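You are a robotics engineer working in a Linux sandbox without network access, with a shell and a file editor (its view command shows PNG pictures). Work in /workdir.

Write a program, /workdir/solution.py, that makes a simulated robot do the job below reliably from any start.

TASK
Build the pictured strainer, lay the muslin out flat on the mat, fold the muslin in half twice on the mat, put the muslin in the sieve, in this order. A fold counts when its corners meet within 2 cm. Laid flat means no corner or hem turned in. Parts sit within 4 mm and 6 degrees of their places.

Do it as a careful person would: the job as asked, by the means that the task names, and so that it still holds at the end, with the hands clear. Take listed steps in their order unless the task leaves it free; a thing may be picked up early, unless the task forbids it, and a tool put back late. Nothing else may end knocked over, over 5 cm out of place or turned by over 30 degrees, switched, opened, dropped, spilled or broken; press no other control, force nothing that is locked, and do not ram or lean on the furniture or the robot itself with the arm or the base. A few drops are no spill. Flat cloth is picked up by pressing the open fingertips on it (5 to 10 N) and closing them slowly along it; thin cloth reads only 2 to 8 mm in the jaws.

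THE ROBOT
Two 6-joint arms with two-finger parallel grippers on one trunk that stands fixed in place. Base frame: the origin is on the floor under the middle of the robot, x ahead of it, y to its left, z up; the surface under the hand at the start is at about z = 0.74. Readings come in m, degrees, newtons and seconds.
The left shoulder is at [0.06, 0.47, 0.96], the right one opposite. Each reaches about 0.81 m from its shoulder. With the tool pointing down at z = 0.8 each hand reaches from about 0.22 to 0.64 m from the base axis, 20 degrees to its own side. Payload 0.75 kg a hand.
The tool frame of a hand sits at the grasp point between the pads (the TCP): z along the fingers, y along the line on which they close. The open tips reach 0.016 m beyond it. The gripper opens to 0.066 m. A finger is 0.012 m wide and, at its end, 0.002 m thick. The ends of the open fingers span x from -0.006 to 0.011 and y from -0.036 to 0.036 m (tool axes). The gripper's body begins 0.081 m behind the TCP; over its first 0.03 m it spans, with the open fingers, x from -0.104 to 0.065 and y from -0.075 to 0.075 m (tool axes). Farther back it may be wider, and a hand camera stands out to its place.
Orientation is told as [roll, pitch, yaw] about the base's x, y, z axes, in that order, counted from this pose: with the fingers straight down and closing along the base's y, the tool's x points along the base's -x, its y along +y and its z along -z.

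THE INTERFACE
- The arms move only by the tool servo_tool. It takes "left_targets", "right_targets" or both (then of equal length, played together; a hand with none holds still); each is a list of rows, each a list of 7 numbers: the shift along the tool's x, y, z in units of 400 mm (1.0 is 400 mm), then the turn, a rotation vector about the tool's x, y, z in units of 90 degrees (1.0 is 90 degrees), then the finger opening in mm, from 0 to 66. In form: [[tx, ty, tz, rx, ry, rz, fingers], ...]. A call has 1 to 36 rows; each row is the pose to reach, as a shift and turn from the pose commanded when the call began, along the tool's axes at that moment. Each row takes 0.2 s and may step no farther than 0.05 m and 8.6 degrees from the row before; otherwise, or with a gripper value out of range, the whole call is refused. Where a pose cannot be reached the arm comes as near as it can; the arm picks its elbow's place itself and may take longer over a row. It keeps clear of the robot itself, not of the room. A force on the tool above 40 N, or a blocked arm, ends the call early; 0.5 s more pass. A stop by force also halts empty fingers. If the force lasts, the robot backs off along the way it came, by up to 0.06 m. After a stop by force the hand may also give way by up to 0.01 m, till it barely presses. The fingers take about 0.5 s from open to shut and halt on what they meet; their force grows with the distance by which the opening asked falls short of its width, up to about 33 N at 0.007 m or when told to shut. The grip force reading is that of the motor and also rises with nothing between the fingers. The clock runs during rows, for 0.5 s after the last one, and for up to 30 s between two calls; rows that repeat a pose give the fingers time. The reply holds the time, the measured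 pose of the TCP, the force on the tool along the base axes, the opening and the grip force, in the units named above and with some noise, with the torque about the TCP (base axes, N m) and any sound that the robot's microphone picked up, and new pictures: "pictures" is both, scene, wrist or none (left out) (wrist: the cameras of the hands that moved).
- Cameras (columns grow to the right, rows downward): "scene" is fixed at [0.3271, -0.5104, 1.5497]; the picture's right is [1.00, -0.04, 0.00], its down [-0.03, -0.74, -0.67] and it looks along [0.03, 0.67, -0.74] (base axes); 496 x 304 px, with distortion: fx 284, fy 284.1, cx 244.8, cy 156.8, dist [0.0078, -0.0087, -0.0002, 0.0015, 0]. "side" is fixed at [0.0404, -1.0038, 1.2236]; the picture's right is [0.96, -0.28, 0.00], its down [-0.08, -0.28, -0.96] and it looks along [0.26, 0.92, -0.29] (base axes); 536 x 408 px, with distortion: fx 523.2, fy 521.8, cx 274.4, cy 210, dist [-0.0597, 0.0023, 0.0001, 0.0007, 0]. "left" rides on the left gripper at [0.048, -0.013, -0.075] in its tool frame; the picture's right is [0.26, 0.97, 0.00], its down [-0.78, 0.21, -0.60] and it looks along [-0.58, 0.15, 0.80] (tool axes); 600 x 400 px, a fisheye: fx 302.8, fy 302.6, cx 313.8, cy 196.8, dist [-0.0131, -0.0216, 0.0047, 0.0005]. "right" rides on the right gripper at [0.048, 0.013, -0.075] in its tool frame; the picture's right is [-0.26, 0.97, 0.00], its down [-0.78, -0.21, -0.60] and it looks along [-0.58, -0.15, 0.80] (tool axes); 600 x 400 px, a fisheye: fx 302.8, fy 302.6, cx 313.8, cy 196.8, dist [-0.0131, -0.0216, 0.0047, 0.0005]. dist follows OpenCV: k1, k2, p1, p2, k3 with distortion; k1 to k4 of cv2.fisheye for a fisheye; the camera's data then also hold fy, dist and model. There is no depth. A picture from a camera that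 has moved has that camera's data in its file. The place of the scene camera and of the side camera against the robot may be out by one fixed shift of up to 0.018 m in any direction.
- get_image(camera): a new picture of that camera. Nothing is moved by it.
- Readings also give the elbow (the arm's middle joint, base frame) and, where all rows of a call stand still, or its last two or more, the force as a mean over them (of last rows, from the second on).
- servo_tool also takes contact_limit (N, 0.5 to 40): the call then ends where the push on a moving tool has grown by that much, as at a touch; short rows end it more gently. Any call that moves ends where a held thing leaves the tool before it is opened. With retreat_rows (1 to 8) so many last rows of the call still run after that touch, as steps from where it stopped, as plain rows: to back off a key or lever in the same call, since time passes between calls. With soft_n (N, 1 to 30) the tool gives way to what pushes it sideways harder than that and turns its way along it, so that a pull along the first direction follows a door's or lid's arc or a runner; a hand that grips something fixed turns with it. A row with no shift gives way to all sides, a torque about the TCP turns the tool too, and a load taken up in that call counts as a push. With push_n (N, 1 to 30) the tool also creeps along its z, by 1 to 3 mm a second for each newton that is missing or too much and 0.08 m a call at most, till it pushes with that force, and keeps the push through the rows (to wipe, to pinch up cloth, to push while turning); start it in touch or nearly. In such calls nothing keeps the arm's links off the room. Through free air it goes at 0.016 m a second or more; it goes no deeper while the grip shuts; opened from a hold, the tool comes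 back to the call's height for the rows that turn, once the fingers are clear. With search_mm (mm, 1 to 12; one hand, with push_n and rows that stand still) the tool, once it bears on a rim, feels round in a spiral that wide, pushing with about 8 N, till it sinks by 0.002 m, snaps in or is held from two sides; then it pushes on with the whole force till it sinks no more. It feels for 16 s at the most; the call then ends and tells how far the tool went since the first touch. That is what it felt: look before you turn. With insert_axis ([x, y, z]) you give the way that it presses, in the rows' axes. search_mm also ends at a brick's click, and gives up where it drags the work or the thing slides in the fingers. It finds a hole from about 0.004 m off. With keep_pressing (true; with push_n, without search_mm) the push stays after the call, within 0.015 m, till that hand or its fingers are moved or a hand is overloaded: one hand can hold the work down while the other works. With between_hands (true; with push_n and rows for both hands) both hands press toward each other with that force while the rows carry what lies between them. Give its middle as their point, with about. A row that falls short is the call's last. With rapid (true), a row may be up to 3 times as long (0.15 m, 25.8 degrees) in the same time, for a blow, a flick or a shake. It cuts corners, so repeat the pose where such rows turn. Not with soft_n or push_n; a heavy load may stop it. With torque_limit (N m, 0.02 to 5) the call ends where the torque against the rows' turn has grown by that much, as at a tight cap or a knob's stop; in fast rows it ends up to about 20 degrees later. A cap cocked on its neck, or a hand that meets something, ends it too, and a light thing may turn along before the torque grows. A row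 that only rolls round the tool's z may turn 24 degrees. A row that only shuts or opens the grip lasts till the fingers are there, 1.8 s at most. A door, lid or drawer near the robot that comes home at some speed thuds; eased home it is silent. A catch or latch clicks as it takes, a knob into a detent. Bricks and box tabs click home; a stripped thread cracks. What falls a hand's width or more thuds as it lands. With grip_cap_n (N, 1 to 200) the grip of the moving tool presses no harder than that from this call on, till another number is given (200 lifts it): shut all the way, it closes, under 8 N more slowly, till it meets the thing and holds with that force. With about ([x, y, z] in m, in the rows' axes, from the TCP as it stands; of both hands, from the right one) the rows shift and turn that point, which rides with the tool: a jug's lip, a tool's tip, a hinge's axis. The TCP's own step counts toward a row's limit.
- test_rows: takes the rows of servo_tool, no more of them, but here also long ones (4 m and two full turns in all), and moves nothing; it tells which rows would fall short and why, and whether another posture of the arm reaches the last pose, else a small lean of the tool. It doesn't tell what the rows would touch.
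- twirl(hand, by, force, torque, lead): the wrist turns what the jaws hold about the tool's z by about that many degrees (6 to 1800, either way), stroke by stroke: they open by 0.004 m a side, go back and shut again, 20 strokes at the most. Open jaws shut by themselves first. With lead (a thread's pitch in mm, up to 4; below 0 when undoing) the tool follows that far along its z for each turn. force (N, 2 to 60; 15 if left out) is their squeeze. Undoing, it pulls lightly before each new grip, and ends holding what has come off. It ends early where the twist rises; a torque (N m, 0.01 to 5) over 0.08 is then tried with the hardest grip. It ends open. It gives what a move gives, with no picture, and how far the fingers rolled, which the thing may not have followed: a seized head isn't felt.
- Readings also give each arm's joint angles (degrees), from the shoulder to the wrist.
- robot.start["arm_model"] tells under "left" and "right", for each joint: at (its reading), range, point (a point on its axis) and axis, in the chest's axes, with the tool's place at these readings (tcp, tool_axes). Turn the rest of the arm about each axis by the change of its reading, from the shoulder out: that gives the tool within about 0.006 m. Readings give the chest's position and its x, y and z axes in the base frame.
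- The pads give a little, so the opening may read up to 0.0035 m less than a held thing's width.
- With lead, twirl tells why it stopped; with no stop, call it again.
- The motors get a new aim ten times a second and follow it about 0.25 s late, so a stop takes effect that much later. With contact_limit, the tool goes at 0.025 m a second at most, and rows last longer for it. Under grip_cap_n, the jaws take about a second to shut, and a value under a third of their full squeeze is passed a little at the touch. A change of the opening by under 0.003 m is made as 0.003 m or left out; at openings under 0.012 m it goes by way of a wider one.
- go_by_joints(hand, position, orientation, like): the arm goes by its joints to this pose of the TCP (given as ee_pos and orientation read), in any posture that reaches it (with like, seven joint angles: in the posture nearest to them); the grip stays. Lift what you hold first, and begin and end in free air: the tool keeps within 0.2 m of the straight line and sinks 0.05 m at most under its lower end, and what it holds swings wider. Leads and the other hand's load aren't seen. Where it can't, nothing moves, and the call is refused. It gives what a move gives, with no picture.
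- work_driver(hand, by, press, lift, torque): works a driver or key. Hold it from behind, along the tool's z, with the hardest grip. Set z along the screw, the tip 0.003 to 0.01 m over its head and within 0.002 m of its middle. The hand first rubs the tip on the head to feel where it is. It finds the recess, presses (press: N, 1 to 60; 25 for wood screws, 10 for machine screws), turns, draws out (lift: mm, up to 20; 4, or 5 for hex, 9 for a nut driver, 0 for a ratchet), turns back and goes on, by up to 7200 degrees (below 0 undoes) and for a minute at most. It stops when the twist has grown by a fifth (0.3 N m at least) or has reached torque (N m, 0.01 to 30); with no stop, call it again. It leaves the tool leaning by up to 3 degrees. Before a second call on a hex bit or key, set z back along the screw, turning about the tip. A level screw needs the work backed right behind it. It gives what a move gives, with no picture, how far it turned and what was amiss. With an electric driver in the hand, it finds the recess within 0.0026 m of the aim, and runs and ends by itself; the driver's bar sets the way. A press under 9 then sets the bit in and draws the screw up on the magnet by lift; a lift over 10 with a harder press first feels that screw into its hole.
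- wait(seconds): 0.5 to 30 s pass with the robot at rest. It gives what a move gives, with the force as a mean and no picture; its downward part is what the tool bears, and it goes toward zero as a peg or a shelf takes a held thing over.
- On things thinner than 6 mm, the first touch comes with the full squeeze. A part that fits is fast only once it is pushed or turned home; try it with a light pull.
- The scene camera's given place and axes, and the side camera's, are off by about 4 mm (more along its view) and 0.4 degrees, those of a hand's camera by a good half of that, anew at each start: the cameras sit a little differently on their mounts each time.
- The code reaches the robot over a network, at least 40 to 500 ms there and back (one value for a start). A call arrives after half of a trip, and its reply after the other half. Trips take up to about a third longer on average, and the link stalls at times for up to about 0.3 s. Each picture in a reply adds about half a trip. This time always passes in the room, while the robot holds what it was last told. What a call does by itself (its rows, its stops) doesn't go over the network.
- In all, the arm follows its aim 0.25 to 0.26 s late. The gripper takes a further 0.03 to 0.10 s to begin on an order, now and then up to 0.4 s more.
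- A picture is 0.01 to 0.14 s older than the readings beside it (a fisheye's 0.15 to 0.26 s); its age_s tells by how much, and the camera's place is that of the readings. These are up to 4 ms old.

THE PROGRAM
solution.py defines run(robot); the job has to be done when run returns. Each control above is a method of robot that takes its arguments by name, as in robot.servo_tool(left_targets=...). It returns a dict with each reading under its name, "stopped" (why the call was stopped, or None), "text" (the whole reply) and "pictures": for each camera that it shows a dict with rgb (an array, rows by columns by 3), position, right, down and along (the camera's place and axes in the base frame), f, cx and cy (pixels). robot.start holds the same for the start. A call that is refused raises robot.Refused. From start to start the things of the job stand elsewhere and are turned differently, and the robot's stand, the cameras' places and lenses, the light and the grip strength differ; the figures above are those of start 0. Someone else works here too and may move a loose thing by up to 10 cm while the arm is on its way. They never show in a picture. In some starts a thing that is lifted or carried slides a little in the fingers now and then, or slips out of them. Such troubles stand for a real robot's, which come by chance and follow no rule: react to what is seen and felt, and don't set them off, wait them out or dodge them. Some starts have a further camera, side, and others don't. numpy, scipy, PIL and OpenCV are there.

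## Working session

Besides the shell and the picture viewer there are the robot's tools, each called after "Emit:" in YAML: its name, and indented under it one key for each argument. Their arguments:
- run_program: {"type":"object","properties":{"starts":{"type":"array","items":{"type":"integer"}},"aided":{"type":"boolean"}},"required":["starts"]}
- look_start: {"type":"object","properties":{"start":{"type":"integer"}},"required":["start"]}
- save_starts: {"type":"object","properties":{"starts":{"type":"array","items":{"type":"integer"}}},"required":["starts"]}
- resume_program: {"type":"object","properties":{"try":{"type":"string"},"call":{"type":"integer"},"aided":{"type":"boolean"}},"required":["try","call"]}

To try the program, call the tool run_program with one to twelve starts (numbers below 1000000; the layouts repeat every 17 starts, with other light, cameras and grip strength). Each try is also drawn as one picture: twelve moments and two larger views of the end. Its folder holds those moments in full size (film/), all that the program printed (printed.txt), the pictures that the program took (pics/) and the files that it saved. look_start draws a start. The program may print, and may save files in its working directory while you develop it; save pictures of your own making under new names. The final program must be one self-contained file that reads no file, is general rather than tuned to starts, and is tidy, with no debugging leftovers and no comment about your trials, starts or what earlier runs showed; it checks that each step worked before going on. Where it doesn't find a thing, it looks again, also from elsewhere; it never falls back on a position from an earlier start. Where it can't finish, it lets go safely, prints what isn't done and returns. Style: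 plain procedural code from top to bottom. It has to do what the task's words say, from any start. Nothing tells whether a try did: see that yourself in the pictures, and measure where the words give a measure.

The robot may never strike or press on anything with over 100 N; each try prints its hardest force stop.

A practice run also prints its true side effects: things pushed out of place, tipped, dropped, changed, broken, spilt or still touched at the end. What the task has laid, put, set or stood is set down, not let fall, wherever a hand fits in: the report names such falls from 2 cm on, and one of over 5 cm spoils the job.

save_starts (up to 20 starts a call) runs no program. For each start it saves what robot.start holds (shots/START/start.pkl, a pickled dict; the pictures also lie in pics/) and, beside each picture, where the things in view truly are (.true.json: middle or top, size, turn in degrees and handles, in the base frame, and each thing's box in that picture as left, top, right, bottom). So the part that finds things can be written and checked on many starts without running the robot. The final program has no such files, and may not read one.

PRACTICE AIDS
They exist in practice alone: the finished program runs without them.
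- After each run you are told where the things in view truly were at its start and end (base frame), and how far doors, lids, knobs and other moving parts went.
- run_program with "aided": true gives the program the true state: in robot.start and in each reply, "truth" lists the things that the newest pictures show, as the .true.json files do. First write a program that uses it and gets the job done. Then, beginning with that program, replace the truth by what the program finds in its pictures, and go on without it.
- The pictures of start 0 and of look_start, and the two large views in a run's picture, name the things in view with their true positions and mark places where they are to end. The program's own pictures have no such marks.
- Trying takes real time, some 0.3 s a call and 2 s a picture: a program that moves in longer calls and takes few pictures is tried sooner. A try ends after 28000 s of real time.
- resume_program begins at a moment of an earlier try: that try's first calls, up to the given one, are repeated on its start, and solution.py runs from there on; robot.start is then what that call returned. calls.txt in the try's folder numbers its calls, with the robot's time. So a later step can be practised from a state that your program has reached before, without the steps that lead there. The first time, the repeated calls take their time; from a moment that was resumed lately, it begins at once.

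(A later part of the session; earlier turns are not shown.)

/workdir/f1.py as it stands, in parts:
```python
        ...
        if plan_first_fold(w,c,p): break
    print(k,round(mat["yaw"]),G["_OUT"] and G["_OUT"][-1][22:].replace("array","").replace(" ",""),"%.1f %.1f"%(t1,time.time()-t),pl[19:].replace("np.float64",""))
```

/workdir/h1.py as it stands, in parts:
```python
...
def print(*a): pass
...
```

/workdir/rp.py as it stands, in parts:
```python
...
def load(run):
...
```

```bash
cd /workdir; cat devc.py; cat t11.py; cat t10.py; cat mk; cat a1.py
```

```text
LAYOUT = {(0.409, 0.009): 0, (0.404, 0.049): 1, (0.41, 0.046): 2, (0.428, 0.028): 3, (0.417, 0.051): 4, (0.396, 0.011): 5, (0.397, 0.057): 6, (0.42, 0.081): 7, (0.381, 0.051): 8, (0.424, 0.059): 9, (0.388, 0.019): 10, (0.423, 0.035): 11, (0.439, 0.06): 12, (0.403, 0.031): 13, (0.408, 0.027): 14, (0.409, 0.026): 15, (0.433, 0.051): 16}
rad = np.radians
def truth(w, name):
    return [t for t in w["reply"].get("truth", []) if t["name"] == name and "centre" in t]
MAT_SHAPE = lambda e: silhouette(rectangle(.15, .15, 0, BLUER, .01), .004, e)
def cloth_state(w, tag=""):
    for t in truth(w, "muslin"):
        c = np.array(t["own_corners"]); w["true_corners"] = c; w["open"] = t.get("lies_open")
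        print("  cloth", tag, t["own_corners"], t.get("lies_open"), t.get("top_z"), np.linalg.norm(c - np.roll(c, -1, 0), axis=1).round(3))
        return c
    print("  cloth", tag, "not in view"); return w["true_corners"]

def show_map(w, views, cloth, tr=(), box=(.18, .7, -.36, .26)):
    col = np.zeros(MAP_XY.shape[:2] + (3,)); n = np.zeros(MAP_XY.shape[:2])
    for v in views:
        c, s = overhead(v, .745); col += c * s[..., None]; n += s
    im = np.ascontiguousarray((col / np.maximum(n, 1)[..., None]).clip(0, 255).astype(np.uint8))
    P = lambda p: tuple(np.round((np.asarray(p[:2]) - MAP_START) / CELL).astype(int)[::-1].tolist())
    if cloth:
        for p in cloth['outline']: cv2.circle(im, P(p), 0, (255, 0, 0))
        for j in jutting_points(cloth):
            cv2.line(im, P(j['point']), P(j['point'] + .02 * heading(j['inward'])), (0, 160, 0), 1); cv2.circle(im, P(j['point']), int(2 + 6 * j['likeness']), (0, 160, 0), 1)
    for t in tr:
        if t['name'] == 'muslin':
            for c in t['own_corners']: cv2.drawMarker(im, P(c), (255, 0, 255), cv2.MARKER_TILTED_CROSS, 7)
    w["_map"] = (im, P, box, "%.2f" % cloth['share'] if cloth else '-')
def save_map(w, marks=(), text=""):
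    im, P, box, t = w.pop("_map"); im = im.copy()
    for p in marks: cv2.line(im, P(p[0]), P(p[1]), (0, 0, 255), 5)
    a, b = P([box[0], box[2]]), P([box[1], box[3]])
    im = np.ascontiguousarray(im[a[1]:b[1], a[0]:b[0]][::-1, ::-1]); cv2.putText(im, "%d: %s %s" % (len(_LOG), t, text), (4, 18), 0, .55, (255, 0, 0), 2)
    cv2.imwrite("map_%03d.png" % len(_LOG), im[..., ::-1])
_find_cloth = find_cloth
def find_cloth(w, views):
    c = _find_cloth(w, views); show_map(w, views, c, w["reply"].get("truth", [])); return c
_pinch = pinch
def pinch(w, grasps):
    if "_map" in w: save_map(w, [[apply(g["pose"], TIP + [0, s * opening_for(g) / 2000, 0]) for s in (-1, 1)] for g in grasps.values()])
    r = _pinch(w, grasps); cloth_state(w, "pinched"); return r
def checkpoint(w, tag):
    print("checkpoint", tag); _pickle.dump({k: v for k, v in w.items() if k not in ("robot", "reply", "_map", "last_fit")}, open("ck_%03d.pkl" % len(_LOG), "wb"))
def aided_start(robot):
    w = new_world(robot); w["chance"] = np.random.default_rng(int(robot.start["left_ee_pos"][0] * 1e4)); w["true_corners"] = None
    mat, base = truth(w, "mat")[0], truth(w, "strainer base")[0]; sv = [t for t in truth(w, "sieve") if t["centre"][2] > .75][0]; w["var"] = LAYOUT[tuple(mat["centre"][:2])]
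    for hand in HANDS: reset_aim(w, hand)
    assume(w, "mat", upright(*mat["centre"][:2], .744, wrap(rad(mat["yaw"]), np.pi / 2)), .0004, .0004, .005)
    w["blocks"]["strainer"] = (upright(*base["centre"][:2], .868, rad(base["yaw"])), .122, .096)
    w["blocks"]["sieve"] = (upright(*base["centre"][:2], .892, rad(base["yaw"])), .088, .088)
    m = place_of(w, "mat")[:3, 3]; w["cloth_limit"] = base["centre"][1] - .125
    for v in watch(w, {h: watch_pose(w, h, m, SIDES[h] * 1.0, .33, .55) for h in HANDS}): observe(w, v, "mat", mat_shape)
    for v in watch(w, {h: watch_pose(w, h, m, -SIDES[h] * 1.75, .4, .42) for h in HANDS}): observe(w, v, "mat", mat_shape)
    feel_height(w, {h: hold_pose(w, h, apply(lay_frame(w), [-.03, SIDES[h] * .1, 0]), yaw_of(lay_frame(w))) for h in HANDS}, MAT_TOP)
    w["held_at"] = []; w["doubled"] = False; w["true_sieve"] = sv
    return w

def resumed(robot, path):
    w = _pickle.load(open("/workdir/runs/" + path, "rb")); w["robot"] = robot; take_readings(w, robot.start)
    for h in HANDS: reset_aim(w, h)
    return w
_SHOTS = []
def snap(w, hand, point, tag, size=70, view=None):
    v = view or look(w, hand); u = pixels(v, np.array(point))
    im = cv2.resize(cv2.getRectSubPix(v["rgb"], (2 * size, 2 * size), tuple(map(float, u))), (220, 220), interpolation=cv2.INTER_CUBIC)
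    im = np.ascontiguousarray((255 * (im[::-1, ::-1] / 255.) ** 1.5).astype(np.uint8)); cv2.putText(im, tag, (3, 14), 0, .5, (255, 0, 0), 1); _SHOTS.append(im)
    M = np.zeros((220 * ((len(_SHOTS) + 7) // 8), 1760, 3), np.uint8)
    for k, i in enumerate(_SHOTS): M[k // 8 * 220:k // 8 * 220 + 220, k % 8 * 220:k % 8 * 220 + 220] = i
    cv2.imwrite("snaps.png", M[..., ::-1])

def variant():
    import os
    for k in range(99):
        try: os.close(os.open("/workdir/lock/%d" % k, os.O_CREAT | os.O_EXCL)); print("variant", k, _time.time()); return k
        except FileExistsError: pass

def see(w, target):
    cloth = look_at_cloth(w, target); cloth_state(w, "seen %.2f" % cloth["share"])
    corners, miss = four_sides(cloth); gaps = corner_gaps(cloth)[1]
    print("quad", miss, side_lengths(corners), "gaps", (gaps * 1e3).round())
    return cloth, corners, miss, gaps

TRUE_NAME = {"base": "strainer base", "dish": "drip dish", "can": "catch can", "hopper": "tin hopper", "sieve": "sieve", "mat": "mat", **dict.fromkeys(POSTS, "strainer post")}
def part_state(w, name, tag, held=None):
    T = tool(w, "left") @ held if held is not None else place_of(w, name); th = THINGS[name]
    c = apply(T, [0, 0, (th["above"] - th["below"]) / 2]); b = truth(w, "strainer base"); ts = truth(w, TRUE_NAME[name])
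    if not ts: print("  true", name, tag, "not in view"); return
    t = min(ts, key=lambda t: np.linalg.norm(t["centre"] - c))
    if b: w["true_base"] = b[0]
    b = w["true_base"]; B = upright(*b["centre"][:2], .756, rad(b["yaw"])); own = place_of(w, "base"); own = upright(*own[:3, 3], yaw_of(B) + wrap(yaw_of(own) - yaw_of(B), np.pi))
    print("  true", name, tag, "in base", (apply(inv(B), t["centre"]) * 1e3).round(1), "yaw", wrap(rad(t["yaw"] - b["yaw"]), th["period"] or 7).round(3), "tilt", t.get("tilt"), "believed", (apply(inv(own), c) * 1e3).round(1), "tilt", np.degrees(np.arccos(min(T[2, 2], 1))).round(1), "base", b["centre"], b["yaw"])

VARIANTS = [((-.009, .035, .035), .06, 7., 0), ((-.008, .05, .05), .03, 7., 0), ((-.008, .027, .027), .02, 11., 0), ((-.008, .05, .05), .0, 11., 0)]
def use(k):
    global END_SCOOP, SCOOP_TILT, PINCH_PUSH, ARC
    END_SCOOP, SCOOP_TILT, PINCH_PUSH, ARC = VARIANTS[k % len(VARIANTS)] if k is not None else ((-.008, .035, .035), .06, 7., 0)
def layers(w, p, way):
    """(lower, upper) true corner indices nearest the point, and how far the lower juts out"""
    c = w["true_corners"]; lo = min(w["_lower"], key=lambda i: np.linalg.norm(c[i] - p)); up = min((i for i in range(4) if i not in w["_lower"]), key=lambda i: np.linalg.norm(c[i] - p))
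    return lo, up, (c[up] - c[lo]) @ way
_fold_first = fold_first
def fold_first(w, cloth):
    c = w["true_corners"].copy(); _fold_first(w, cloth)
    if "_way" in w: w["_lower"] = list(np.argsort((c - c.mean(0)) @ w["_way"])[2:]); print("lower", w["_lower"])
_layer_left = layer_left
def layer_left(w, hand, edge, way):
    r = _layer_left(w, hand, edge, way); c = w["true_corners"]; lo, up, jut, z0 = w["_before"]
    print("TRIAL", w["_tag"], "jut %.0f z0 %s -> lower %.0f upper %.0f" % (jut * 1e3, z0, c[lo][2] * 1e3 - 744, c[up][2] * 1e3 - 744), "open %.1f" % (w[hand]["opening"] * 1e3), "camera", "LEFT" if r else "both")
    return r
def before(w, edge, way, tag):
    lo, up, jut = layers(w, edge, way); w["_before"] = lo, up, jut, (w["true_corners"][[lo, up], 2] * 1e3 - 744).round(); w["_tag"] = tag
def trial(w, cloth, place, var, n, iron):
    c = corners_of(cloth); cs = w["closed_side"]; al = np.cross(UP, cs); al *= np.sign(al[0])
    o = sorted(sorted(c, key=lambda p: p @ cs)[:2], key=lambda p: p @ al); cl = sorted(sorted(c, key=lambda p: p @ cs)[2:], key=lambda p: p @ al)
    edge, way, far = [(o[1] + .42 * (cl[1] - o[1]), unit(o[0] - o[1]), .24), (o[0] + .42 * (cl[0] - o[0]), unit(o[1] - o[0]), .24),
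                      (o[0] + .24 * (o[1] - o[0]), unit(cl[0] - o[0]), .2), (o[0] + .76 * (o[1] - o[0]), unit(cl[1] - o[1]), .2)][place]
    use(var)
    opts = [(g["cost"], h, g) for h in HANDS for g in grasps_at(w, h, edge, way, END_SCOOP)]
    if not opts or not on_one_level(w, edge, way, END_SCOOP): print("no grasp"); return True
    _, h, g = min(opts, key=lambda o: o[0]); before(w, edge, way, "var %d place %d n %d iron %d pitch %.0f" % (var % len(VARIANTS), place, n, iron, np.degrees(tilt_of(g["pose"] @ pose(DOWN)))))
    come_over(w, {h: g["pose"]}, {h: [opening_for(g)]}); close_on_cloth(w, {h: g})
    L = far - 2 * END_SCOOP[2]; route = [shifted(g["held"], way * L * (1 - np.cos(np.pi * s)) / 2 + UP * (.012 * s + .38 * L * np.sin(np.pi * s))) for s in (.1, .2, .3)]
    route = [within_reach(w[h], T) for T in route]
    carry(w, {h: route}, .014); cloth_state(w, "lifted"); left = layer_left(w, h, edge, way)
    carry(w, {h: route[1::-1] + [shifted(g["held"], .003 * UP - .002 * way)]}, .014)
    if iron or not left: let_go(w, {h: -way}, .036, IRON, {h: raised(g["held"], .003)})
    else: set_grips(w, [h], 12.); rise(w, [h], .07, step=.015)
    use(None); return not left
_fold_second = fold_second
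def fold_second(w, cloth):
    use(w["_var"]); w["_n"] += 1
    c = corners_of(cloth); al = np.cross(UP, w["closed_side"]); al *= np.sign(al[0])
    before(w, c.mean(0) + .12 * al, -al, "var %d real n %d" % (w["_var"] % len(VARIANTS), w["_n"]))
    _fold_second(w, cloth); use(None)
    if w["_n"] % 2 == 0: w["_var"] += 1
class Late(Exception): pass
_search = search_cloth
def search_cloth(w):
    if _NOW["t"] > w["_until"]: raise Late()
    c = _search(w); checkpoint(w, "seen"); return c
def loosely(cloth, n):
    s = np.sort(side_lengths(four_sides(cloth)[0])); return np.abs(s - (.12, .12, .24 / n, .24 / n)).max() < .035
def second(w, cloth):
    w["_n"] = 0
    for _ in range(4):
        if loosely(cloth, 1): fold_second(w, cloth); cloth = search_cloth(w); print("FOLD2", has_folds(cloth, 2)); 
    return cloth
def into_sieve(w, cloth):
    if w["_built"]: recheck(w, "sieve")
    else:
        sv = [t for t in truth(w, "sieve") if t["centre"][2] > .75]
        if not sv: return
        assume(w, "sieve", upright(*sv[0]["centre"][:2], sv[0]["centre"][2] + .017, rad(sv[0]["yaw"])))
    print("SIEVE", put_in_sieve(w, cloth)); cloth_state(w, "end")
    for turn in (.5, -.8): view_of(w, place_of(w, "sieve")[:3, 3], turn, .25); cloth_state(w, "end")
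def run(robot):
    w = new_world(robot); w["true_base"] = truth(w, "strainer base")[0]; w["true_corners"] = None; v = w["_var"] = LAYOUT[tuple(truth(w, "mat")[0]["centre"][:2])]
    regain_aims(w, HANDS); survey(w); touch_mat(w, ["left"]); w["_built"] = False
    try: build_strainer(w); w["_built"] = True
    except Exception: print("GIVEUP", _tb.format_exc()[-300:]); regain_aims(w, HANDS); rise(w, ["left"], .08, grip=40.)
    print("BUILT", w["_built"]); turn_to_mat(w)
    cloth_trials(w, v)
def cloth_trials(w, v):
    t0 = _NOW["t"]; w["_until"] = t0 + 800
    try:
        cloth = lay_flat(w, search_cloth(w)); print("FLAT")
        for _ in range(2):
            if has_folds(cloth, 0): fold_first(w, cloth); cloth = search_cloth(w); print("FOLD1", has_folds(cloth, 1))
        if _NOW["t"] < t0 + 300:
            cloth = second(w, cloth)
            if v % 3 == 1 and loosely(cloth, 2): return into_sieve(w, cloth)
            cloth = lay_flat(w, cloth); print("FLAT AGAIN")
            fold_first(w, cloth); cloth = search_cloth(w); print("FOLD1", has_folds(cloth, 1))
        for place in range(4):
            for n in range(2):
                if not loosely(cloth, 1) or _NOW["t"] > t0 + 680: break
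                ok = trial(w, cloth, place, v + 1 + place, n, (v // 4 + place) % 2); cloth = search_cloth(w)
                if ok: break
        cloth = second(w, cloth)
        if loosely(cloth, 2): into_sieve(w, cloth)
    except Late: print("LATE")

def run(robot):
    w = new_world(robot); w["chance"] = np.random.default_rng(0); w["true_base"] = truth(w, "strainer base")[0]
    regain_aims(w, HANDS)
    survey(w)
    for n in THINGS: part_state(w, n, "surveyed")
    feel_height(w, {"left": hold_pose(w, "left", apply(lay_frame(w), [-.03, .1, 0]), yaw_of(lay_frame(w)))}, MAT_TOP)
    checkpoint(w, "surveyed")
    build_strainer(w)
_fit_part = fit_part
def fit_part(w, job):
    checkpoint(w, job["part"])
    try: _fit_part(w, job)
    except GiveUp as e: print("GIVEUP", e); w["gave"] = w.get("gave", 0) + 1; assert w["gave"] < 2
#!/bin/bash
cat src/[1-8]*.py devc.py "$@" dev.py > solution.py && python3 -c "import ast;ast.parse(open('solution.py').read())"
import sys,glob,re
run=sys.argv[1];pat=sys.argv[2];n=int(sys.argv[3]) if len(sys.argv)>3 else 999
for d in sorted(glob.glob(f'runs/{run}_start*'),key=lambda d:int(d.split('start')[1])):
    k=0
    for l in open(d+'/log.txt'):
        if re.search(pat,l) and k<n:
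            k+=1;l=re.sub(r'base \[0\.[^]]*\] [-0-9.]*$','',l.rstrip());l=re.sub(r'np\.float64','',l);print(d.split('start')[1],re.sub(r'\s+',' ',l)[:200])
```

```bash
cd /workdir; for s in 18 19; do echo "=== $s"; awk '/PART hopper/{f=1} f{print} /BUILT/{exit}' runs/029_start$s/log.txt | sed -E 's/base \[0\.[^]]*\] [-0-9.]*$//; s/ +/ /g; s/np.float64//g' | cut -c1-190 | grep -v '^\[' | head -70; done
```

```text
=== 18
 ~~~~~~~~^^^^^^^^^^^^^^^^^^^^^^^^^^^^^^^^^^^^^^^^^^^^^^^^^^^^^^^^^^^^^^^^^^^^^^^^^^
 File "solution.py", line 1393, in fit_part
 raise GiveUp("the %s does not sit in its place" % name)
<run_path>.GiveUp: the hopper does not sit in its place

=== 19
 ~~~~~~~~^^^^^^^^^^^^^^^^^^^^^^^^^^^^^^^^^^^^^^^^^^^^^^^^^^^^^^^^^^^^^^^^^^^^^^^^^^
 File "solution.py", line 1393, in fit_part
 raise GiveUp("the %s does not sit in its place" % name)
<run_path>.GiveUp: the hopper does not sit in its place
```

```bash
cd /workdir; cat dev.py; head -c 1500 runs/029_start18/log.txt; ls runs/029_start18 | head -30
```

```text
# ---- development wrapper
import pickle as _pickle, traceback as _tb, time as _time, builtins as _b
_LOG = []
_OUT = []
_NOW = {"t": 0}
def print(*a):
    _OUT.append("[%3d %5.1f] " % (len(_LOG), _NOW["t"]) + " ".join(str(np.round(x, 4)) if isinstance(x, (np.ndarray, float)) else str(x) for x in a))
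def _strip(r):
    r = dict(r); r["pictures"] = {c: {k: v for k, v in p.items() if k != "rgb"} for c, p in r.get("pictures", {}).items()}
    return r
class _Rec:
    def __init__(s, robot): s.r = robot; s.start = robot.start; s.Refused = robot.Refused
    def __getattr__(s, name):
        def call(**k):
            try: r = getattr(s.r, name)(**k)
            except s.Refused as e:
                _LOG.append((name, k, {"refused": str(e)})); print("REFUSED", name, str(e)); raise
            _LOG.append((name, k, _strip(r))); _NOW["t"] = r.get("t", _NOW["t"])
            if r.get("stopped"): print("stopped:", r["stopped"])
            return r
        return call
_run = run
def run(robot):
    np.set_printoptions(precision=4, suppress=True, linewidth=200)
    t0 = _time.time(); c0 = _time.process_time()
    try: _run(_Rec(robot))
    except Exception: _OUT.append(_tb.format_exc()); _b.print(_OUT[-1][-400:])
    _pickle.dump((_strip(robot.start), _LOG), open("log.pkl", "wb"))
    open("log.txt", "w").write("\n".join(_OUT) + "\n")
    _b.print("wall %.0f cpu %.0f" % (_time.time() - t0, _time.process_time() - c0), _OUT[-1][-150:] if _OUT else "")
[  4   8.6] observe base left True 141 1.0 0.4 [0.3396 0.3528 0.756  1.6337 0.     0.    ]
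[  4   8.6] observe hopper left True 179 0.9 0.1 [0.3344 0.6619 0.8079 1.6704 0.     0.    ]
[  4   8.6] observe sieve left True 104 0.8 0.2 [0.5725 0.357  0.774  1.457  0.     0.    ]
[  5  14.4] observe base left True 81 0.94 2.6 [0.3426 0.3521 0.756  1.6236 0.     0.    ]
[  5  14.4] observe hopper left True 223 0.85 1.5 [0.3384 0.6608 0.8077 1.6633 0.     0.    ]
[  5  14.4] observe sieve left False 0 0.0 -1 [0.5748 0.3543 0.774  1.4503 0.     0.    ]
[  5  14.4] observe sieve left True 67 0.71 1.0 [0.575  0.3541 0.774  1.4493 0.     0.    ]
[  6  19.0] observe base left True 51 0.84 0.8 [0.3433 0.3518 0.7561 1.6307 0.     0.    ]
[  6  19.0] observe hopper left False 42 0.21 -1 [0.3377 0.661  0.8077 1.6668 0.     0.    ]
[  6  19.0] observe hopper left True 170 0.85 2.1 [0.3384 0.6608 0.8077 1.6631 0.     0.    ]
[  6  19.0] observe sieve left True 75 0.64 17.3 [0.5747 0.3551 0.7739 1.4572 0.     0.    ]
[  6  19.0] observe mat left False 4 0.08 -1 [0.639 0.429 0.744 0.07  0.    0.   ]
[  7  24.1] observe base left False 24 0.96 -1 [0.3425 0.3516 0.7561 1.629  0.     0.    ]
[  7  24.1] observe hopper left False 32 0.17 -1 [0.3382 0.6607 0.8078 1.6642 0.     0.    ]
[  7  24.1] observe hopper left True 135 0.92 1.6 [0.3379 0.6611 0.8077 1.6626 0.     0.    ]
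[  7  24.1] observe sieve left False 50 0.42 -1 [0.574  0.3552 0.7739 1.4559 0.     0.    ]
[  7  24.1] observe sieve left Trcalls.txt
ck_157.pkl
ck_168.pkl
ck_181.pkl
ck_199.pkl
ck_218.pkl
ck_231.pkl
ck_247.pkl
ck_262.pkl
ck_282.pkl
ck_295.pkl
ck_312.pkl
ck_326.pkl
ck_340.pkl
ck_355.pkl
ck_369.pkl
ck_391.pkl
ck_406.pkl
ck_425.pkl
film
film.png
log.pkl
log.txt
map_157.png
map_168.png
map_181.png
map_199.png
map_218.png
map_231.png
map_262.png
```

```bash
cd /workdir; for s in 18 19 24; do echo "=== $s"; awk '/PART/{f=1} f{print} /BUILT/{exit}' runs/029_start$s/log.txt | awk '/PART hopper/{g=1} g{print}' | sed -E 's/base \[0\.[^]]*\] [-0-9.]*$//; s/ +/ /g; s/np.float64//g' | cut -c1-170 | head -48; done; grep -c . runs/029_start18/log.txt; grep -n "PART" runs/029_start18/log.txt | cut -c1-120
```

```text
=== 18
[102 257.5] PART hopper 0.0 [-16. -1. 4.] [ 0.1084 -0.002 0.0112]
[103 261.2] observe hopper left True 105 0.78 2.1 [0.3415 0.6566 0.8079 1.6456 0. 0. ]
[104 263.4] at grasp [0.2816 0.4681 0.3835] [ 1. 0.8 -0.2]
[105 264.6] gripped 0.0294 27.2
[106 267.0] stopped: stopped in row 10 (left hand): the held thing left the tool; the commanded pose is now the measured one
[110 276.0] locate hopper 22 241 [ 0.3407 0.6388 0.808 1.6415 -0.0051 -0.0031]
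[110 276.0] PART hopper 0.0 [16. 1. 4.] [-0.1084 -0.002 0.0112]
[111 281.5] observe hopper left True 138 0.76 2.8 [ 0.3405 0.6383 0.808 1.641 -0.0014 -0.0019]
[112 283.8] at grasp [0.6919 0.4293 0.0433] [-0.1 0.7 -0.5]
[113 285.0] gripped 0.0294 26.8
[115 289.3] stopped: stopped in row 4 (left hand): the held thing left the tool; the commanded pose is now the measured one
[119 298.8] locate hopper 22 280 [ 0.3378 0.6623 0.8077 1.6424 -0.0009 -0.001 ]
[119 298.8] PART hopper 0.0 [-16. -1. 4.] [ 0.1084 -0.002 0.0112]
[120 304.2] observe hopper left True 112 0.85 2.6 [ 0.3379 0.6626 0.8075 1.6418 -0.0023 0.0005]
[123 309.5] at grasp [0.5882 2.3019 0.8502] [ 0.3 2.2 -0.4]
[124 310.6] gripped 0.0294 27.3
[125 313.1] stopped: stopped in row 10 (left hand): the held thing left the tool; the commanded pose is now the measured one
[129 322.1] locate hopper 22 314 [ 0.3376 0.6423 0.8074 1.6349 -0.0027 -0.0022]
[129 322.1] PART hopper 0.0 [16. 1. 4.] [-0.1084 -0.002 0.0112]
[130 325.9] observe hopper left True 141 0.76 1.3 [ 0.3373 0.6421 0.8074 1.6315 -0.0014 -0.0022]
[131 328.2] at grasp [ 0.5494 -0.5469 0.11 ] [ 1.1 -0.4 -0.9]
[132 329.9] gripped 0.0294 26.5
[134 334.3] stopped: stopped in row 4 (left hand): the held thing left the tool; the commanded pose is now the measured one
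[138 343.8] locate hopper 22 300 [ 0.3353 0.6584 0.8076 1.6419 -0.0017 -0.0008]
[138 343.8] PART hopper 0.0 [16. 1. 4.] [-0.1084 -0.002 0.0112]
[139 347.5] observe hopper left True 141 0.75 1.0 [ 0.3351 0.6582 0.8075 1.6398 -0.0012 -0.0018]
[140 349.5] at grasp [-0.2831 -0.1548 -0.6772] [ 0.2 -0.2 -0.2]
[141 350.7] gripped 0.0294 27.6
[142 353.8] stopped: stopped in row 11 (left hand): the held thing left the tool; the commanded pose is now the measured one
[146 363.2] locate hopper 22 293 [ 0.3343 0.6768 0.8076 1.6447 -0.0011 -0.0006]
[146 363.2] GIVEUP "on": "base", "at": (0, 0, 0.104), "depth": 0.011})
 ~~~~~~~~^^^^^^^^^^^^^^^^^^^^^^^^^^^^^^^^^^^^^^^^^^^^^^^^^^^^^^^^^^^^^^^^^^^^^^^^^^
 File "solution.py", line 1393, in fit_part
 raise GiveUp("the %s does not sit in its place" % name)
<run_path>.GiveUp: the hopper does not sit in its place

[147 365.9] BUILT False
=== 19
[104 286.0] PART hopper 0.0 [-16. 1. -3.] [ 0.1084 -0.002 0.0112]
[105 290.0] observe hopper left True 101 0.8 1.5 [0.341 0.6926 0.8085 1.5115 0. 0. ]
[106 292.5] at grasp [-0.4219 0.1533 1.0375] [-2.4 -2.5 -0.6]
[107 294.4] gripped 0.0296 29.1
[108 296.9] stopped: stopped in row 10 (left hand): the held thing left the tool; the commanded pose is now the measured one
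[112 307.4] locate hopper 22 248 [ 0.3394 0.6773 0.8083 1.5204 0.0028 -0.0013]
[112 307.4] PART hopper 0.0 [-16. 1. -3.] [ 0.1084 -0.002 0.0112]
[113 313.4] observe hopper left True 101 0.8 0.7 [ 0.3394 0.6774 0.8082 1.522 0.0019 -0.0006]
[114 315.9] at grasp [0.2637 0.1143 0.0414] [-1.5 -1.7 -0.5]
[115 317.2] gripped 0.0296 28.4
[116 319.8] stopped: stopped in row 10 (left hand): the held thing left the tool; the commanded pose is now the measured one
[120 330.0] locate hopper 22 244 [ 0.3387 0.6616 0.8081 1.5377 0.0061 -0.0007]
[120 330.0] PART hopper 0.0 [-16. 0. -2.] [ 0.1084 -0.002 0.0112]
[121 336.1] observe hopper left True 100 0.81 1.6 [ 0.3382 0.6618 0.8079 1.537 0.0043 -0.0002]
[122 338.7] at grasp [ 0.1665 0.0973 -1.6355] [ 0. -0.7 0. ]
[123 340.0] gripped 0.0296 28.8
[124 342.6] stopped: stopped in row 10 (left hand): the held thing left the tool; the commanded pose is now the measured one
[128 352.6] locate hopper 22 254 [ 0.3374 0.6456 0.808 1.5501 0.0059 -0.0007]
[128 352.6] PART hopper 0.0 [-16. 0. -1.] [ 0.1084 -0.002 0.0112]
[129 358.4] observe hopper left True 104 0.83 1.5 [ 0.3372 0.6458 0.8079 1.5513 0.0039 -0.0004]
[130 360.9] at grasp [-0.3839 -0.4633 0.0796] [-2. -1.8 -1.4]
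[131 362.3] gripped 0.0296 29.4
[132 364.8] stopped: stopped in row 9 (left hand): the held thing left the tool; the commanded pose is now the measured one
[136 374.9] locate hopper 22 238 [ 0.3384 0.6284 0.808 1.4927 0.0047 -0.0018]
[136 374.9] PART hopper 0.0 [16. -1. -4.] [-0.1084 -0.002 0.0112]
[137 380.8] observe hopper left True 119 0.79 0.6 [ 0.3382 0.6285 0.8079 1.4933 0.0031 -0.0024]
[138 383.3] at grasp [-0.0435 0.6205 -0.189 ] [-1. 1.1 -0.6]
[139 384.7] gripped 0.0296 29.4
[141 389.7] stopped: stopped in row 5 (left hand): the held thing left the tool; the commanded pose is now the measured one
[145 400.2] locate hopper 22 196 [0.3427 0.6459 0.8083 1.5612 0.0059 0.0004]
[145 400.2] GIVEUP "on": "base", "at": (0, 0, 0.104), "depth": 0.011})
 ~~~~~~~~^^^^^^^^^^^^^^^^^^^^^^^^^^^^^^^^^^^^^^^^^^^^^^^^^^^^^^^^^^^^^^^^^^^^^^^^^^
 File "solution.py", line 1393, in fit_part
 raise GiveUp("the %s does not sit in its place" % name)
<run_path>.GiveUp: the hopper does not sit in its place

[146 404.7] BUILT False
=== 24
[113 275.2] PART hopper 0.0 [16. 1. 3.] [-0.1084 -0.002 0.0112]
[114 278.0] observe hopper left True 150 0.79 3.1 [0.3025 0.6895 0.8076 1.6195 0. 0. ]
[115 280.1] at grasp [-0.0461 0.1295 -0.1507] [-0.3 -0.1 -0.2]
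[116 281.3] gripped 0.0296 20.0
[117 283.8] stopped: stopped in row 11 (left hand): the held thing left the tool; the commanded pose is now the measured one
[121 293.6] locate hopper 22 232 [0.3018 0.7064 0.8083 1.6126 0.0037 0.0047]
[121 293.6] PART hopper 0.0 [-16. -0. 2.] [ 0.1084 -0.002 0.0112]
[122 299.0] observe hopper left True 117 0.83 7.8 [0.3025 0.7077 0.8078 1.6116 0.0044 0.0056]
[123 301.4] at grasp [-0.6847 0.2682 -0.3441] [0.3 1.2 0.4]
[124 303.0] gripped 0.0296 20.5
[125 305.5] stopped: stopped in row 10 (left hand): the held thing left the tool; the commanded pose is now the measured one
[129 315.1] locate hopper 22 344 [0.3027 0.6958 0.8078 1.6194 0.003 0.0003]
[129 315.1] PART hopper 0.0 [16. 1. 3.] [-0.1084 -0.002 0.0112]
[130 319.1] observe hopper left True 147 0.76 2.2 [ 0.3028 0.6969 0.8076 1.6191 0.0019 -0.001 ]
[131 321.5] at grasp [-0.6916 0.1258 -0.1574] [ 0.9 -1. -2.2]
[132 322.7] gripped 0.0296 20.1
[133 325.2] stopped: stopped in row 10 (left hand): the held thing left the tool; the commanded pose is now the measured one
[137 334.9] locate hopper 22 333 [ 0.3009 0.715 0.8075 1.6353 0.0016 -0.0017]
[137 334.9] PART hopper 0.0 [-16. -1. 4.] [ 0.1084 -0.002 0.0112]
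[138 338.7] observe hopper left True 118 0.84 5.9 [0.301 0.7159 0.8071 1.6351 0.0033 0.0012]
[141 344.2] at grasp [0.242 0.3278 0.2214] [ 0.9 0.7 -1.1]
[142 345.4] gripped 0.0296 19.5
[143 348.1] stopped: stopped in row 11 (left hand): the held thing left the tool; the commanded pose is now the measured one
[147 357.8] locate hopper 22 354 [ 0.3006 0.7017 0.8066 1.6559 0.0047 -0.0002]
[147 357.8] PART hopper 0.0 [-16. -1. 5.] [ 0.1084 -0.002 0.0112]
[148 361.5] observe hopper left True 109 0.8 2.6 [0.3009 0.7024 0.8066 1.6552 0.0025 0.0003]
[149 363.6] at grasp [-0.8346 -0.308 1.1629] [-1.2 -1.3 -1.5]
[150 365.2] gripped 0.0296 20.2
[151 367.7] stopped: stopped in row 10 (left hand): the held thing left the tool; the commanded pose is now the measured one
[155 377.2] locate hopper 22 318 [ 0.3013 0.6888 0.8076 1.6573 0.0016 -0.0001]
[155 377.2] GIVEUP "on": "base", "at": (0, 0, 0.104), "depth": 0.011})
 ~~~~~~~~^^^^^^^^^^^^^^^^^^^^^^^^^^^^^^^^^^^^^^^^^^^^^^^^^^^^^^^^^^^^^^^^^^^^^^^^^^
 File "solution.py", line 1393, in fit_part
 raise GiveUp("the %s does not sit in its place" % name)
<run_path>.GiveUp: the hopper does not sit in its place

[156 379.9] BUILT False
544
44:[ 15  75.7] PART dish -92.0 [  0.  -0. -30.] [-0.017  -0.0335  0.005 ]
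62:[ 29 105.1] PART can -92.0 [ 0. -0. 30.] [ 0.015  -0.0219 -0.003 ]
79:[ 43 132.5] PART post 1 -92.0 [ 0. -0. 55.] [ 0.0017  0.0025 -0.011 ]
97:[ 60 167.7] PART post 2 -92.0 [ 0. -0.  8.] [ 0.003   0.0004 -0.011 ]
115:[ 73 196.9] PART post 4 -92.0 [ 0. -0. 70.] [ 0.001   0.0028 -0.011 ]
133:[ 89 229.0] PART post 3 -92.0 [ 1. -7.  5.] [ 0.003   0.0003 -0.0106]
151:[102 257.5] PART hopper 0.0 [-16.  -1.   4.] [ 0.1084 -0.002   0.0112]
157:[110 276.0] PART hopper 0.0 [16.  1.  4.] [-0.1084 -0.002   0.0112]
163:[119 298.8] PART hopper 0.0 [-16.  -1.   4.] [ 0.1084 -0.002   0.0112]
169:[129 322.1] PART hopper 0.0 [16.  1.  4.] [-0.1084 -0.002   0.0112]
175:[138 343.8] PART hopper 0.0 [16.  1.  4.] [-0.1084 -0.002   0.0112]
```

```bash
cd /workdir; ls runs | sed 's/_start.*//' | uniq -c | tail -12; for r in 026 027 028 029; do echo "== $r"; for d in runs/${r}_start*; do echo -n "$(basename $d): "; awk '/PART hopper/{g=1} /PART sieve/{g=0} /BUILT/{g=0} g{print}' $d/log.txt | grep -E "PART|gripped|left the tool|in hand|off seat" | sed -E 's/^\[[^]]*\] //; s/ +/ /g; s/PART hopper [-0-9.]* /P/; s/\[ ?-?0.1084.*//; s/stopped: stopped in row ([0-9]+).*/LOST\1/; s/gripped/g/; s/in hand hopper/H/' | head -6 | tr '\n' ' ' | cut -c1-230; echo; done; done
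```

```text
      1 018
      1 019
      1 020
      1 021
      1 022
     12 023
      1 024
      1 025
     12 026
     10 027
     12 028
     12 029
== 026
026_start0: 
026_start1: 
026_start10: 
026_start11: 
026_start2: 
026_start3: 
026_start4: 
026_start5: 
026_start6: 
026_start7: 
026_start8: 
026_start9: 
== 027
027_start0: 
027_start1: 
027_start2: 
027_start3: 
027_start4: 
027_start5: 
027_start6: 
027_start7: 
027_start8: 
027_start9: 
== 028
028_start0: P[ 0. -0. 0.] [-0.0925 -0.002 0.0158] g 0.0043 33.6 H 15 0.83 [0. 0. 0. 0. 0.2269 0. ] [-1.5 0.4 1.5 2.3 10.9 1.3] 0.0043 H 14 0.88 [0. 0. 0. 0. 0. 0.] [-0. 0.4 0.7 -0.7 -0.3 -0. ] 0.0039 off seat hopper [-0.1799 -3.663 5.5264] -0

028_start10: P[ 0. -0. 1.] [-0.0925 -0.002 0.0158] g 0.0047 31.9 LOST5 H 25 0.68 [ 0. 0. 0.012 0. -0.2269 0. ] [ 0.4 1.7 6.1 9.8 1.4 -1.5] 0.0 H 25 0.68 [ 0. 0. 0.012 0. -0.2269 0. ] [ 0.4 1.7 6.1 9.8 1.4 -1.5] 0.0 H 29 0.78 [ 0. 0. 0.012 0. -

028_start11: P[ 0. -0. -4.] [ 0.0925 -0.002 0.0158] g 0.0043 33.0 LOST10 H 28 0.48 [ 0. 0. 0.012 0. -0.2269 0. ] [ -0.3 -1.9 2. -16.3 0.6 -1.5] 0.0 P[ 0. -0. 0.] [-0.0925 -0.002 0.0158] g 0.0045 32.8 

028_start13: P[ 0. -0. 7.] [ 0.0925 -0.002 0.0158] g 0.0044 27.6 LOST5 H 25 0.52 [ 0. 0. 0.012 0. -0.2269 0. ] [-0.5 -0.6 4.8 -5.5 -1.7 -1.9] 0.0 H 25 0.52 [ 0. 0. 0.012 0. -0.2269 0. ] [-0.5 -0.6 4.8 -5.5 -1.7 -1.9] 0.0 H 24 0.46 [ 0. 0. 0.01

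028_start14: P[ 0. -0. -1.] [ 0.0925 -0.002 0.0158] g 0.0044 33.4 LOST5 H 22 0.46 [ 0. 0. 0.012 0. -0.2269 0. ] [-0.3 -2.3 9.9 -9.8 1.3 -0.1] 0.0 P[ 0. -0. -2.] [ 0.0925 -0.002 0.0158] g 0.0044 33.3 

028_start15: P[ 0. -0. 2.] [-0.0925 -0.002 0.0158] g 0.0045 21.3 LOST5 H 29 0.66 [ 0. 0. 0.012 0. -0.2269 0. ] [0.3 1.4 9.6 8.7 0.8 0.3] 0.0 H 29 0.66 [ 0. 0. 0.012 0. -0.2269 0. ] [0.3 1.4 9.6 8.7 0.8 0.3] 0.0 H 48 0.58 [ 0. 0. 0.012 0. -0.22

028_start16: P[ 0. -0. 4.] [-0.0925 -0.002 0.0158] g 0.0047 25.1 LOST6 H 35 0.73 [ 0. 0. 0.012 0. -0.2269 0. ] [-0.2 0.5 4.8 11.6 2.6 0.5] 0.0 H 35 0.73 [ 0. 0. 0.012 0. -0.2269 0. ] [-0.2 0.5 4.8 11.6 2.6 0.5] 0.0 H 46 0.53 [ 0. 0. 0.012 0. -

028_start2: P[ 0. -0. -3.] [-0.0925 -0.002 0.0158] g 0.0046 22.9 LOST5 H 33 0.6 [ 0. 0. 0.012 0. -0.2269 0. ] [ 0.3 1.5 7.6 13.3 -1.5 0.3] 0.0 H 33 0.6 [ 0. 0. 0.012 0. -0.2269 0. ] [ 0.3 1.5 7.6 13.3 -1.5 0.3] 0.0 H 43 0.52 [ 0. 0. 0.012 0. 

028_start3: P[ 0. -0. -1.] [-0.0925 -0.002 0.0158] g 0.0044 33.1 H 17 0.77 [ 0. 0. 0.012 0. -0.2269 0. ] [ 1.6 -0.5 5.4 1.7 -14.3 -1.1] 0.0037 H 33 0.8 [0. 0. 0.006 0. 0. 0. ] [-0.4 1.3 10.6 2. -0.5 2.9] 0.0031 off seat hopper [ 2.0289 -4.167

028_start5: P[ 0. -0. -0.] [ 0.0925 -0.002 0.0158] g 0.0045 32.9 LOST5 H 26 0.54 [ 0. 0. 0.012 0. -0.2269 0. ] [ 0.7 -0.8 -2.3 -11.4 1.3 -0.5] 0.0 H 26 0.54 [ 0. 0. 0.012 0. -0.2269 0. ] [ 0.7 -0.8 -2.3 -11.4 1.3 -0.5] 0.0 H 28 0.47 [ 0. 0. 0

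028_start7: P[ 0. -0. 3.] [-0.0925 -0.002 0.0158] g 0.0046 29.1 LOST5 H 22 0.81 [0. 0. 0.006 0. 0. 0. ] [ 0.9 2.1 9.8 -2. 2.5 0.4] 0.0 H 22 0.81 [0. 0. 0.006 0. 0. 0. ] [ 0.9 2.1 9.8 -2. 2.5 0.4] 0.0 H 24 0.83 [0. 0. 0.012 0. 0.1047 0. ] [ 0.

028_start8: P[ 0. -0. -6.] [ 0.0925 -0.002 0.0158] g 0.0044 32.9 LOST10 H 21 0.38 [ 0. 0. 0.012 0. -0.2269 0. ] [ -0.7 -1.3 -1. -14.8 4.3 -1.5] 0.0 P[ 0. -0. -11.] [ 0.0925 -0.002 0.0158] g 0.0044 33.4 

== 029
029_start17: P[-16. -0. 0.]  g 0.0293 33.1 H 77 0.79 60.5 [-0.3 0.5 0.9 0.3 0.3 -0.1] 0.0293 H 73 0.74 54.4 [-0.2 0.4 0.8 0.2 0.2 -0.1] 0.0293 off seat hopper [ 0.0928 0.7737 -0.437 ] [-0.1846 0.077 ] 

029_start18: P[-16. -1. 4.]  g 0.0294 27.2 LOST10 P[16. 1. 4.]  g 0.0294 26.8 LOST4 

029_start19: P[-16. 1. -3.]  g 0.0296 29.1 LOST10 P[-16. 1. -3.]  g 0.0296 28.4 LOST10 

029_start20: P[16. -0. -1.]  g 0.0294 33.2 H 84 0.7 58.8 [ 0.5 0.1 0.2 -0.6 -0.8 -0.1] 0.0294 H 93 0.77 71.5 [ 0.6 0.1 0.2 -0.6 -1. -0.1] 0.0294 off seat hopper [ 0.9118 -0.0323 -0.1518] [-0.0113 0.108 ] 

029_start21: P[16. -1. -3.]  g 0.0294 30.3 H 105 0.79 82.9 [-0.3 1.5 1.7 -0.2 -0.2 -0.1] 0.0294 H 110 0.82 90.3 [-0.4 1.5 1.7 -0.2 -0.2 -0.1] 0.0294 off seat hopper [ 0.7738 0.1171 -0.0853] [0.2997 0.6622] 

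029_start22: P[16. -0. -1.]  g 0.0292 33.4 LOST11 P[-16. 0. -1.]  g 0.0292 32.9 LOST6 

029_start23: P[16. -0. -1.]  g 0.0293 32.9 H 86 0.72 62.2 [ 0.1 0.8 0.8 -0.4 -0.5 0.1] 0.0293 H 101 0.85 85.7 [ 0. 0.8 0.6 -0.3 -0.4 0.1] 0.0293 off seat hopper [ 1.6232 -1.3235 -0.2832] [0.0928 0.1901] 

029_start24: P[16. 1. 3.]  g 0.0296 20.0 LOST11 P[-16. -0. 2.]  g 0.0296 20.5 LOST10 

029_start25: P[-16. 2. -6.]  g 0.0294 32.9 H 69 0.71 49.1 [-0.5 1. 0.7 0.3 0.4 -0. ] 0.0294 H 83 0.86 71.0 [-0.5 0.7 -0. -0.1 0.8 -0.1] 0.0294 off seat hopper [ 0.9163 -0.7775 -0.5292] [0.2565 0.2506] 

029_start26: P[16. 3. 10.]  g 0.0294 30.0 LOST11 P[-16. -2. 9.]  g 0.0294 30.5 LOST12 

029_start27: P[16. 0. 1.]  g 0.0294 32.9 H 77 0.73 55.9 [ 0.1 0.5 0.3 -0.3 -0.1 -0.1] 0.0294 H 84 0.77 64.7 [ 0.7 0.7 0.2 -0.2 -0.4 0.1] 0.0294 off seat hopper [ 0.4137 -0.731 -0.4082] [0.5314 0.194 ] 

029_start28: P[16. -1. -4.]  g 0.0293 30.5 LOST11 P[-16. 1. -4.]  g 0.0293 31.5 LOST5 
```

```bash
cd /workdir; python3 - <<'E'
import json,glob
for t in json.load(open(glob.glob('shots/0/pics/*scene*.true.json')[0] if glob.glob('shots/0/pics/*scene*.true.json') else glob.glob('shots/0/**/*scene*.true.json',recursive=True)[0])):
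    print(t)
E
ls runs/029_start18/pics | head -60 | tr '\n' ' '; sed -n 100,112p runs/029_start18/calls.txt | cut -c1-200
```

```text
time_s
things
000_left.json 000_left.png 000_right.json 000_right.png 000_scene.json 000_scene.png 000_side.json 000_side.png 005_left.json 005_left.png 006_left.json 006_left.png 008_left.json 008_left.png 009_left.json 009_left.png 011_left.json 011_left.png 013_left.json 013_left.png 014_left.json 014_left.png 023_left.json 023_left.png 028_left.json 028_left.png 030_left.json 030_left.png 040_left.json 040_left.png 041_left.json 041_left.png 046_left.json 046_left.png 048_left.json 048_left.png 058_left.json 058_left.png 059_left.json 059_left.png 065_left.json 065_left.png 067_left.json 067_left.png 079_left.json 079_left.png 080_left.json 080_left.png 085_left.json 085_left.png 086_left.json 086_left.png 094_left.json 094_left.png 095_left.json 095_left.png 100_left.json 100_left.png 101_left.json 101_left.png 100 255.3 s servo_tool
101 257.5 s servo_tool
102 257.6 s get_image
103 261.2 s servo_tool
104 263.4 s servo_tool
105 264.6 s servo_tool
106 267.0 s servo_tool
107 267.8 s go_by_joints
108 269.6 s servo_tool
109 272.8 s servo_tool
110 276.0 s servo_tool
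111 281.5 s servo_tool
112 283.8 s servo_tool
```

```bash
cd /workdir; python3 - <<'E'
import json,glob
for t in json.load(open(glob.glob('shots/0/**/*scene*.true.json',recursive=True)[0]))['things']:
    print(t)
E
ls runs/029_start18/pics | tr '\n' ' ' | cut -c1200-1900; ls v | tail -20
```

```text
{'name': 'strainer base', 'centre': [0.333, 0.348, 0.748], 'size': [0.244, 0.17, 0.016], 'yaw': -89.0, 'tilt': 0, 'foot_top_z': [0.74, 0.756], 'box': [219, 111, 263, 155]}
{'name': 'drip dish', 'centre': [0.591, 0.543, 0.76], 'size': [0.078, 0.078, 0.024], 'yaw': -85.0, 'tilt': 0, 'foot_top_z': [0.748, 0.772], 'box': [286, 92, 303, 107]}
{'name': 'catch can', 'centre': [0.506, 0.571, 0.774], 'size': [0.056, 0.056, 0.052], 'yaw': -85.0, 'tilt': 0, 'foot_top_z': [0.748, 0.8], 'box': [269, 85, 282, 102]}
{'name': 'strainer post', 'centre': [0.512, 0.687, 0.81], 'size': [0.018, 0.018, 0.122], 'yaw': -85.0, 'tilt': 0, 'foot_top_z': [0.749, 0.871], 'box': [272, 61, 278, 83]}
{'name': 'strainer post', 'centre': [0.516, 0.642, 0.81], 'size': [0.018, 0.018, 0.122], 'yaw': -85.0, 'tilt': 0, 'foot_top_z': [0.749, 0.871], 'box': [274, 66, 279, 85]}
{'name': 'strainer post', 'centre': [0.571, 0.692, 0.81], 'size': [0.018, 0.018, 0.122], 'yaw': -85.0, 'tilt': 0, 'foot_top_z': [0.749, 0.871], 'box': [284, 60, 290, 82]}
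{'name': 'strainer post', 'centre': [0.575, 0.647, 0.81], 'size': [0.018, 0.018, 0.122], 'yaw': -85.0, 'tilt': 0, 'foot_top_z': [0.749, 0.871], 'box': [286, 65, 292, 87]}
{'name': 'tin hopper', 'centre': [0.332, 0.662, 0.784], 'size': [0.24, 0.192, 0.064], 'yaw': -89.0, 'tilt': 0, 'foot_top_z': [0.752, 0.816], 'box': [230, 63, 259, 86]}
{'name': 'sieve', 'centre': [0.544, 0.368, 0.757], 'size': [0.176, 0.176, 0.034], 'yaw': -97.0, 'tilt': 0, 'foot_top_z': [0.74, 0.774], 'box': [268, 108, 313, 144]}
{'name': 'muslin', 'centre': [0.555, -0.253, 0.754], 'corners': [[0.624, -0.298, 0.751], [0.629, -0.221, 0.741], [0.499, -0.207, 0.741], [0.484, -0.272, 0.753]], 'top_z': 0.789, 'own_corners': [[0.544, -0.183, 0.741], [0.49, -0.228, 0.741], [0.584, -0.291, 0.767], [0.629, -0.221, 0.741]], 'lies_open': 0.22, 'box': [300, 255, 356, 298]}
{'name': 'mat', 'top': [0.409, 0.009, 0.744], 'size': [0.3, 0.3], 'yaw': -74.0}
{'name': 'sieve', 'top': [0.544, 0.368, 0.744], 'size': [0.158, 0.158], 'yaw': -97.0}
{'name': 'mat', 'centre': [0.409, 0.009, 0.742], 'size': [0.3, 0.3, 0.004], 'yaw': -74.0, 'tilt': 0, 'foot_top_z': [0.74, 0.744], 'box': [210, 159, 326, 256]}
{'name': 'hopper board', 'centre': [0.332, 0.662, 0.772], 'size': [0.22, 0.19, 0.064], 'yaw': -89.0, 'tilt': 0, 'foot_top_z': [0.74, 0.804], 'box': [236, 96, 255, 103]}
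{'name': 'leg board', 'centre': [0.549, 0.605, 0.75], 'size': [0.23, 0.16, 0.02], 'yaw': -85.0, 'tilt': 0, 'foot_top_z': [0.74, 0.76], 'box': [263, 79, 306, 109]}
t.json 159_left.png 160_left.json 160_left.png 165_left.json 165_left.png 168_left.json 168_left.png 169_left.json 169_left.png 170_left.json 170_left.png 177_left.json 177_left.png 178_left.json 178_left.png 180_left.json 180_left.png 182_left.json 182_left.png 182_right.json 182_right.png 183_left.json 183_left.png 183_right.json 183_right.png 191_left.json 191_left.png 191_right.json 191_right.png 203_left.json 203_left.png 203_right.json 203_right.png 218_left.json 218_left.png 218_right.json 218_right.png 238_left.json 238_left.png 238_right.json 238_right.png 258_left.json 258_left.png 258_right.json 258_right.png 273_left.json 273_left.png 273_right.json 273_right.png 290_left.json 290
a.png
b.png
m.png
```

```bash
cd /workdir; ls runs/029_start18/pics | grep png | tr '\n' ' ' | cut -c300-900; python3 - <<'E'
import cv2,glob,numpy as np
fs=sorted(glob.glob('runs/029_start18/pics/*left.png'))
sel=[f for f in fs if 108<=int(f.split('/')[-1][:3])<=135]
print(sel)
ims=[cv2.imread(f) for f in sel[:6]]
while len(ims)<6: ims.append(ims[-1]*0)
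cv2.imwrite('v/a.png',np.vstack([np.hstack(ims[:3]),np.hstack(ims[3:6])]))
E
```

```text
g 080_left.png 085_left.png 086_left.png 094_left.png 095_left.png 100_left.png 101_left.png 113_left.png 114_left.png 119_left.png 120_left.png 128_left.png 129_left.png 136_left.png 137_left.png 138_left.png 143_left.png 146_left.png 147_left.png 149_left.png 158_left.png 159_left.png 160_left.png 165_left.png 168_left.png 169_left.png 170_left.png 177_left.png 178_left.png 180_left.png 182_left.png 182_right.png 183_left.png 183_right.png 191_left.png 191_right.png 203_left.png 203_right.png 218_left.png 218_right.png 238_left.png 238_right.png 258_left.png 258_right.png 273_left.png 273_rig
['runs/029_start18/pics/113_left.png', 'runs/029_start18/pics/114_left.png', 'runs/029_start18/pics/119_left.png', 'runs/029_start18/pics/120_left.png', 'runs/029_start18/pics/128_left.png', 'runs/029_start18/pics/129_left.png']
```

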